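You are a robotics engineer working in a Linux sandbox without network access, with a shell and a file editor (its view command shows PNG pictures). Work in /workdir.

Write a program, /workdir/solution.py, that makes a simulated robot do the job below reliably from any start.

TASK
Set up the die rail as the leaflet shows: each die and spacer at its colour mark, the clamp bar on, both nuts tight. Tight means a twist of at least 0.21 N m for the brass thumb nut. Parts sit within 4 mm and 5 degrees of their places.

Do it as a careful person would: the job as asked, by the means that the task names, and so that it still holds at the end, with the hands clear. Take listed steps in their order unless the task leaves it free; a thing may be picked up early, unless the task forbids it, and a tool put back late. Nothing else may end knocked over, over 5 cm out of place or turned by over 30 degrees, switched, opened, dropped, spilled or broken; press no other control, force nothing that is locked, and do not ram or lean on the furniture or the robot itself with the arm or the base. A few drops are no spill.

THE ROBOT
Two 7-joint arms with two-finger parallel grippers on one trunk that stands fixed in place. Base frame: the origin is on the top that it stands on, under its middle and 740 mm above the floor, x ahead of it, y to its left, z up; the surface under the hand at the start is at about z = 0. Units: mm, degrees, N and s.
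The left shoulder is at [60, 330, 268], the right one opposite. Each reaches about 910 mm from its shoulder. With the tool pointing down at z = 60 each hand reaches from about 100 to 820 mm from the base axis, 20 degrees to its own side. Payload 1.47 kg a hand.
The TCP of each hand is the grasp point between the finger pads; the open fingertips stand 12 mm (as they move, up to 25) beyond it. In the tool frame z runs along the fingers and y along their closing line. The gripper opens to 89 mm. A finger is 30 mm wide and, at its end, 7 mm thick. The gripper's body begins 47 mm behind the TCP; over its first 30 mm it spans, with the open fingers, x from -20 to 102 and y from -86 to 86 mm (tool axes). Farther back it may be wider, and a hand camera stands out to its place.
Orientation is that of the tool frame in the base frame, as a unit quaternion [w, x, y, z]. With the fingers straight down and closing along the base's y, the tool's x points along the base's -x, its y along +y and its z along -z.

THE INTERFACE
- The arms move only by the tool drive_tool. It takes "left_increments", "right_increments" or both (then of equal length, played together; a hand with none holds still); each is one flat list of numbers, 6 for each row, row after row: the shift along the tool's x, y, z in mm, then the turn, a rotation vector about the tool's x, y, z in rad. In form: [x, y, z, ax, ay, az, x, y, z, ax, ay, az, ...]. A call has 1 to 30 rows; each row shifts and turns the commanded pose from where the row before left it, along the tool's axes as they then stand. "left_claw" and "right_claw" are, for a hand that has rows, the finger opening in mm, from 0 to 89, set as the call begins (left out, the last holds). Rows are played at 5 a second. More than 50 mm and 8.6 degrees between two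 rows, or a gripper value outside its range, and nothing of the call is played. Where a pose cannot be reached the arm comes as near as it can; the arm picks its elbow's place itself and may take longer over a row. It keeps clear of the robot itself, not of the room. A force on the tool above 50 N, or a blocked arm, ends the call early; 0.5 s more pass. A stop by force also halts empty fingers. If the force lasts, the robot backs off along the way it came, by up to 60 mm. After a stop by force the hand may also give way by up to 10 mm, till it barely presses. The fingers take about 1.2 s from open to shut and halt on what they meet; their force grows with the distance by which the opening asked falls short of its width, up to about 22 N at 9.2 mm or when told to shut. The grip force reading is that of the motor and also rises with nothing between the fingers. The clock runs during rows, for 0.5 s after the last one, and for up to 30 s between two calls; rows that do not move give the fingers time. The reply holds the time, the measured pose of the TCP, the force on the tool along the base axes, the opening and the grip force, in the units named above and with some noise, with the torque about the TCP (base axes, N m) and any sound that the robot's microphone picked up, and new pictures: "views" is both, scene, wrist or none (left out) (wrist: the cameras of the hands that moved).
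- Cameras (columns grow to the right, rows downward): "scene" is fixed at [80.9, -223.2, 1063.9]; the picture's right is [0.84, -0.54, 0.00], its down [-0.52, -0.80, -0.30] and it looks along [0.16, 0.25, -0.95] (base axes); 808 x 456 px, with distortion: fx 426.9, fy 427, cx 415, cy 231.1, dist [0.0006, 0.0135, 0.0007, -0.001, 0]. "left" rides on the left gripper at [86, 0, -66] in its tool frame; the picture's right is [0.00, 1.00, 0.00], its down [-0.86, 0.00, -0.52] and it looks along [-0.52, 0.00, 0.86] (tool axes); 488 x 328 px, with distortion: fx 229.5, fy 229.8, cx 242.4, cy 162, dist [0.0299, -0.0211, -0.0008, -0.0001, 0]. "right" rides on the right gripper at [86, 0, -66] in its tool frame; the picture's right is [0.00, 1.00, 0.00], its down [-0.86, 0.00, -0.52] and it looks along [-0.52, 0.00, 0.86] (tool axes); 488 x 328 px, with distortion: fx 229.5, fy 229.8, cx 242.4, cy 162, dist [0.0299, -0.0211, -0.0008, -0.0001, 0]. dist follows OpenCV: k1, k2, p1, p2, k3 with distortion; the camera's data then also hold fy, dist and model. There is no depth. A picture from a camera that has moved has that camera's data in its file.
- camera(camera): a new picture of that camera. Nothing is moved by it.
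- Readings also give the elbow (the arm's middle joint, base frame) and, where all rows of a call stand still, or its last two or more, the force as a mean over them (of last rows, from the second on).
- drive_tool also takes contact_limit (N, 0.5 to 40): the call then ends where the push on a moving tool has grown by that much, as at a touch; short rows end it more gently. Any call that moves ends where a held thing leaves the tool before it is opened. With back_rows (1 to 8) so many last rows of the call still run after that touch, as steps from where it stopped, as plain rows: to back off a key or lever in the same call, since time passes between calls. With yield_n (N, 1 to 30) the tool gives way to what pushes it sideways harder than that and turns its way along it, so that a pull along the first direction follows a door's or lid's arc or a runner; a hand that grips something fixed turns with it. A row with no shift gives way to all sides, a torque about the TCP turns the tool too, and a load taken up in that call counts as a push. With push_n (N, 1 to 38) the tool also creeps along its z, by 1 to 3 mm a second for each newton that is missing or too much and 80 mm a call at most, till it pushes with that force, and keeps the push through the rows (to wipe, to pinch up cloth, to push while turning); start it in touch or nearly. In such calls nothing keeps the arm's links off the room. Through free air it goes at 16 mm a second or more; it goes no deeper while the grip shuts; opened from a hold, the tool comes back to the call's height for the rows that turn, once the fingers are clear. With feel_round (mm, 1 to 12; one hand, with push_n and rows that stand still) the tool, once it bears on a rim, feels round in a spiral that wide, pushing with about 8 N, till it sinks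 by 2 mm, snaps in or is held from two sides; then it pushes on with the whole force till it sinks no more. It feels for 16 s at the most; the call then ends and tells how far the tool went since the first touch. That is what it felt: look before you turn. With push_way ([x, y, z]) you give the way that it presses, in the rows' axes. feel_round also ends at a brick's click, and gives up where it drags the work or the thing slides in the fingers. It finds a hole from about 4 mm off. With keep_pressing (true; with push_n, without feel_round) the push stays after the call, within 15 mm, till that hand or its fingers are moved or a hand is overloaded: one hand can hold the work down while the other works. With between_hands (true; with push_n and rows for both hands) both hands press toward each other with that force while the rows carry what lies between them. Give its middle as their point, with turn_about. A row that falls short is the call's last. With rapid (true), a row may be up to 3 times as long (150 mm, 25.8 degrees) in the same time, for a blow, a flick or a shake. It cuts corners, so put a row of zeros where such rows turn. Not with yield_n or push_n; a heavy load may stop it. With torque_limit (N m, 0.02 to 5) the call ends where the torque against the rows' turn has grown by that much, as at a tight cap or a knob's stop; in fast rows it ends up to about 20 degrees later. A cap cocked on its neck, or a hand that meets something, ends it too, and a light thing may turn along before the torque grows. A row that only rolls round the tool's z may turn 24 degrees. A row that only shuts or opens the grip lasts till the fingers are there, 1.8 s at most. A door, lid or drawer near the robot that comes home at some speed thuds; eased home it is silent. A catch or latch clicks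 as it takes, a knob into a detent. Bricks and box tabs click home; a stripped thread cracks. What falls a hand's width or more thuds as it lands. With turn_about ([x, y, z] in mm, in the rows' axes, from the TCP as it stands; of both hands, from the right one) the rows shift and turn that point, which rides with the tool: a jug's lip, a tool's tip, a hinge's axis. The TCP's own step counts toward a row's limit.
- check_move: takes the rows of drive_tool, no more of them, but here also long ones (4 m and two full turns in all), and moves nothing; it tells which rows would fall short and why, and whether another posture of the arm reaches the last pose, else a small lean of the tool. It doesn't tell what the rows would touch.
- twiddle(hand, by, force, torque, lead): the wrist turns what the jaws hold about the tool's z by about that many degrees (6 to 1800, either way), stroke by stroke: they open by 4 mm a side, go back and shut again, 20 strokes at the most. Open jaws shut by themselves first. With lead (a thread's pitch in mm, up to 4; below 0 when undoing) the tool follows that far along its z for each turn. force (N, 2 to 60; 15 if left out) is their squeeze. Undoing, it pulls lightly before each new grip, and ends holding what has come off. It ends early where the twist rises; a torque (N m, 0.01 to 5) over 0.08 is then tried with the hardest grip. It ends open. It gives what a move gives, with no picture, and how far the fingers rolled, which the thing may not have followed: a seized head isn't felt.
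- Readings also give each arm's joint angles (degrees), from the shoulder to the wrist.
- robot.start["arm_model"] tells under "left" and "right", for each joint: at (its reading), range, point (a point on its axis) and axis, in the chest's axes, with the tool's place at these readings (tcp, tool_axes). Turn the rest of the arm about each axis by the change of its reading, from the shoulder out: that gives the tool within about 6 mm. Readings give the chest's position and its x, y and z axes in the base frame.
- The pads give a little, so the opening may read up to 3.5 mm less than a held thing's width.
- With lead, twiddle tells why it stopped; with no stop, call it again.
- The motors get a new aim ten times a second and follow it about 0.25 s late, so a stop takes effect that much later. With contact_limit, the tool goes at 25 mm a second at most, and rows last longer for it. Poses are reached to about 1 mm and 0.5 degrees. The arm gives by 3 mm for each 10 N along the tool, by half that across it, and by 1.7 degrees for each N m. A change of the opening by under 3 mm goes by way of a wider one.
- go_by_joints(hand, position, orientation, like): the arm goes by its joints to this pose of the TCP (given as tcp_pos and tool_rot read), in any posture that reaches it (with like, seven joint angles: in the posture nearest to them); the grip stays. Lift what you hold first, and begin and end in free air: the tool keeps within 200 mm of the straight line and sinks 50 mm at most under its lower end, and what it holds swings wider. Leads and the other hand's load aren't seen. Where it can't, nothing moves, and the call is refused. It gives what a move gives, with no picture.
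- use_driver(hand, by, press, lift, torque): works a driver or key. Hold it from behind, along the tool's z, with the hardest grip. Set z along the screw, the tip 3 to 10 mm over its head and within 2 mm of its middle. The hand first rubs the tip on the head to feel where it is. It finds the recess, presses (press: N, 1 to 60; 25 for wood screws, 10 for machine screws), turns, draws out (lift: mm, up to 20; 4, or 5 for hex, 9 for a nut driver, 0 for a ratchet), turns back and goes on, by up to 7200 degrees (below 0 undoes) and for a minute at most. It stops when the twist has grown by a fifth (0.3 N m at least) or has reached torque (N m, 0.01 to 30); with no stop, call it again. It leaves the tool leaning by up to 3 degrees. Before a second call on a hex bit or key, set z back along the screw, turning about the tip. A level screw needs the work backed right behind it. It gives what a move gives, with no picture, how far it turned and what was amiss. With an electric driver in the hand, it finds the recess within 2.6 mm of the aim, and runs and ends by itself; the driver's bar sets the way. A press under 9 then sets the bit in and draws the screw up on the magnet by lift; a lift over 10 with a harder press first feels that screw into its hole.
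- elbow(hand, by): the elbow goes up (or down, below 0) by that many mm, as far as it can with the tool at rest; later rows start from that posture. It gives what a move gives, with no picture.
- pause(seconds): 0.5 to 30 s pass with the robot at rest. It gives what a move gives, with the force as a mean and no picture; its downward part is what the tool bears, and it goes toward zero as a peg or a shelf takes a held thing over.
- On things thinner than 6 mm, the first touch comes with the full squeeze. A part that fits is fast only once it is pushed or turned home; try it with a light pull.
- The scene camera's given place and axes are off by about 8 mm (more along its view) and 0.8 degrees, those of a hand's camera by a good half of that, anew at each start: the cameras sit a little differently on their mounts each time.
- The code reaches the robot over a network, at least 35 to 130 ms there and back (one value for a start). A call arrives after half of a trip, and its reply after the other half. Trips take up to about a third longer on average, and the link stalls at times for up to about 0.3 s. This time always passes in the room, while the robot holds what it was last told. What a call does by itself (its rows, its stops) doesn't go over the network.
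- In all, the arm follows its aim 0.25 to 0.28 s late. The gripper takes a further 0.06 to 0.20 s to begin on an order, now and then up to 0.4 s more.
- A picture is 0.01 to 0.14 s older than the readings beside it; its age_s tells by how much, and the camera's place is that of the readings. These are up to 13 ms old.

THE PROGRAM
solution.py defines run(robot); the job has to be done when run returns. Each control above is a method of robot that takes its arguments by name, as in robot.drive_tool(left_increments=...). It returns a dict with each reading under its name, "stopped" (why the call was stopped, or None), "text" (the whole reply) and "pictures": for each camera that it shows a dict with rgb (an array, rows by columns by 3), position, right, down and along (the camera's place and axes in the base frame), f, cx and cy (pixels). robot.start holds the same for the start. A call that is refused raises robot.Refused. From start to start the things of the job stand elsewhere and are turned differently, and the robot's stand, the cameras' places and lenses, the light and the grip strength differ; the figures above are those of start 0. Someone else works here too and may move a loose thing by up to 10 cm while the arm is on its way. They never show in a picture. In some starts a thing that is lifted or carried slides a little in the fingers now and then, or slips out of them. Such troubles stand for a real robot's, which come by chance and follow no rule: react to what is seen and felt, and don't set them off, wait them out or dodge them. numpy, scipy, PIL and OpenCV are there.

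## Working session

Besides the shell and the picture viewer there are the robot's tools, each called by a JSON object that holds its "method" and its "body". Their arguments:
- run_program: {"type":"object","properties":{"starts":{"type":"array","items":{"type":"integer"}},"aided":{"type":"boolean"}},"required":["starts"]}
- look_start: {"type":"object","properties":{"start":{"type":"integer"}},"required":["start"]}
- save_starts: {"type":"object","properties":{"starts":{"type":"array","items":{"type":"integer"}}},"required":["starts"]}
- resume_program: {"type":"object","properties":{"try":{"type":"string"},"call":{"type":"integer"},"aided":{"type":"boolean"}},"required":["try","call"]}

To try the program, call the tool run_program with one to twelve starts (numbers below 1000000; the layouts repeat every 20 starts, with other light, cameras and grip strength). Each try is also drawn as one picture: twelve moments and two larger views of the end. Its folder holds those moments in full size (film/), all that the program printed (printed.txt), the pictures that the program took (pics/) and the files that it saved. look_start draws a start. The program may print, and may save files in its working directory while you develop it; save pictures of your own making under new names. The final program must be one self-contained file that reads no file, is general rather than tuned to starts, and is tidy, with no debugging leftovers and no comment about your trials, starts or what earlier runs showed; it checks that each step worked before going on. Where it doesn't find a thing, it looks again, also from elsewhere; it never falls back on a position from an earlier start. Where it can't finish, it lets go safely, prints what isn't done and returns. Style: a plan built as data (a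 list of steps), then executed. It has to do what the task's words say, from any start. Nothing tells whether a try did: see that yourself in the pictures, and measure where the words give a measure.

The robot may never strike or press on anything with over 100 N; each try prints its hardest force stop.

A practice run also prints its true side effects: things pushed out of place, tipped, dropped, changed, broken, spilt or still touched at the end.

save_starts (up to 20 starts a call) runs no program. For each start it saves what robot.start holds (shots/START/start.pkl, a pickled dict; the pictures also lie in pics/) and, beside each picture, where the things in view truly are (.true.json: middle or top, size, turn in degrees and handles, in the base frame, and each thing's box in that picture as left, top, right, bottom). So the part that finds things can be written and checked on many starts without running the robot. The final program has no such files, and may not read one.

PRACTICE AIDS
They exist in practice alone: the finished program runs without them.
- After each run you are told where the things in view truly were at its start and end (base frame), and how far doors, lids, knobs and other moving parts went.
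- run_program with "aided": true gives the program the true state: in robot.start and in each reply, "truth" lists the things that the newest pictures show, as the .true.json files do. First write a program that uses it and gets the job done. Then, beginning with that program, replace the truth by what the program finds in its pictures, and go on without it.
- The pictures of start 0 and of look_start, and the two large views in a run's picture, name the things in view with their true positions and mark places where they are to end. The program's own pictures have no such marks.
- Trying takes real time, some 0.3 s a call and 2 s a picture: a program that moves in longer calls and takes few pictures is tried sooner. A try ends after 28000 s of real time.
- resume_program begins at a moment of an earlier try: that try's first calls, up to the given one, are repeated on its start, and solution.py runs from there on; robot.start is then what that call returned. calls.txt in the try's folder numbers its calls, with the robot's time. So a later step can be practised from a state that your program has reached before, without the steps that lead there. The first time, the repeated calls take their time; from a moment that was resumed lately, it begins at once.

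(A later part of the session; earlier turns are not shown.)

View /workdir/view/a.png

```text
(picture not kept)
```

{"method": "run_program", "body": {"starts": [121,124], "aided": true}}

```text
start 121: the program ran to its end; ended at 475 s after 166 calls; force stops 0; side effects: none; picture: runs/046_start121/film.png
truly, at the start (base frame, mm): green-marked die middle [294.0, 284.0, 24.0], turned -168.0 degrees; gap spacer middle [341.0, 450.0, 20.0], turned -7.0 degrees; purple-marked die middle [405.0, 466.0, 26.0], turned -42.0 degrees; white-marked die middle [481.0, 226.0, 26.0], turned -44.0 degrees; yellow-marked die middle [220.0, -199.0, 26.0], turned 102.0 degrees; blue-marked die middle [347.0, -265.0, 36.0], turned -90.0 degrees; gap spacer middle [419.0, -365.0, 20.0], turned -7.0 degrees; red-marked die middle [579.0, -243.0, 26.0], turned 65.0 degrees; clamp bar middle [392.0, 80.0, 35.0], turned -82.0 degrees; brass thumb nut middle [473.0, 167.0, 11.0], turned 154.0 degrees; brass thumb nut middle [477.0, 23.0, 17.0], turned -33.0 degrees; leaflet middle [622.0, 42.0, 133.0], turned -91.0 degrees; bar rest middle [435.0, 55.0, 8.0], turned -90.0 degrees; die block middle [385.0, -265.0, 10.0], turned -90.0 degrees; die block middle [385.0, 346.0, 10.0], turned -90.0 degrees
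truly, at the end (base frame, mm): green-marked die middle [294.0, 284.0, 24.0], turned -168.0 degrees; gap spacer middle [325.0, 92.0, 34.0], turned -90.0 degrees; purple-marked die middle [405.0, 466.0, 26.0], turned -42.0 degrees; white-marked die middle [325.0, 119.0, 40.0], turned -90.0 degrees; yellow-marked die middle [220.0, -199.0, 26.0], turned 102.0 degrees; blue-marked die middle [325.0, 162.0, 40.0], turned -90.0 degrees; red-marked die middle [325.0, 52.0, 40.0], turned 90.0 degrees; clamp bar middle [392.0, 80.0, 35.0], turned -82.0 degrees; brass thumb nut middle [473.0, 167.0, 11.0], turned 154.0 degrees; brass thumb nut middle [477.0, 23.0, 17.0], turned -33.0 degrees; bar rest middle [435.0, 55.0, 8.0], turned -90.0 degrees; leaflet middle [622.0, 42.0, 133.0], turned -91.0 degrees; die block middle [385.0, 346.0, 10.0], turned -90.0 degrees; die block middle [385.0, -265.0, 10.0], turned -90.0 degrees
done 568

start 124: the program ran to its end; ended at 1119 s after 434 calls; force stops 0; side effects: none; picture: runs/046_start124/film.png
truly, at the start (base frame, mm): green-marked die middle [153.0, 168.0, 26.0], turned 138.0 degrees; gap spacer middle [331.0, 302.0, 20.0], turned -115.0 degrees; purple-marked die middle [374.0, 126.0, 25.0], turned 4.0 degrees; white-marked die middle [545.0, 251.0, 13.0], turned -3.0 degrees; yellow-marked die middle [163.0, -260.0, 26.0], turned -35.0 degrees; blue-marked die middle [258.0, -345.0, 26.0], turned 0.0 degrees; gap spacer middle [469.0, -330.0, 19.0], turned -157.0 degrees; red-marked die middle [520.0, -347.0, 18.0], turned 172.0 degrees; clamp bar middle [410.0, -110.0, 36.0], turned -90.0 degrees; brass thumb nut middle [497.0, 13.0, 11.0], turned 89.0 degrees; brass thumb nut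 middle [487.0, -165.0, 17.0], turned 150.0 degrees; die block middle [386.0, 184.0, 10.0], turned -86.0 degrees; die block middle [380.0, -432.0, 10.0], turned -93.0 degrees; bar rest middle [439.0, -110.0, 8.0], turned -90.0 degrees; leaflet middle [633.0, -107.0, 133.0], turned -91.0 degrees
truly, at the end (base frame, mm): green-marked die middle [153.0, 168.0, 26.0], turned 138.0 degrees; gap spacer middle [331.0, 302.0, 20.0], turned -115.0 degrees; purple-marked die middle [374.0, 126.0, 25.0], turned 4.0 degrees; white-marked die middle [325.0, -31.0, 40.0], turned -90.0 degrees; yellow-marked die middle [163.0, -260.0, 26.0], turned -35.0 degrees; blue-marked die middle [325.0, 11.0, 40.0], turned 90.0 degrees; gap spacer middle [325.0, -59.0, 34.0], turned -90.0 degrees; red-marked die middle [325.0, -99.0, 40.0], turned -90.0 degrees; clamp bar middle [410.0, -110.0, 36.0], turned -90.0 degrees; brass thumb nut middle [497.0, 13.0, 11.0], turned 89.0 degrees; brass thumb nut middle [487.0, -165.0, 17.0], turned 150.0 degrees; bar rest middle [439.0, -110.0, 8.0], turned -90.0 degrees; die block middle [386.0, 184.0, 10.0], turned -86.0 degrees; leaflet middle [651.0, -77.0, 133.0], turned -87.0 degrees; die block middle [380.0, -432.0, 10.0], turned -93.0 degrees
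1 seat (0,) trouble: the right hand met something
1 seat (0,) trouble: no longer in its place: blue die
3 seat (2,) trouble: the right hand met something
3 seat (2,) trouble: the right hand met something
3 seat (2,) trouble: the right hand met something
4 seat (3,) trouble: no longer in its place: red die
done 1294
```

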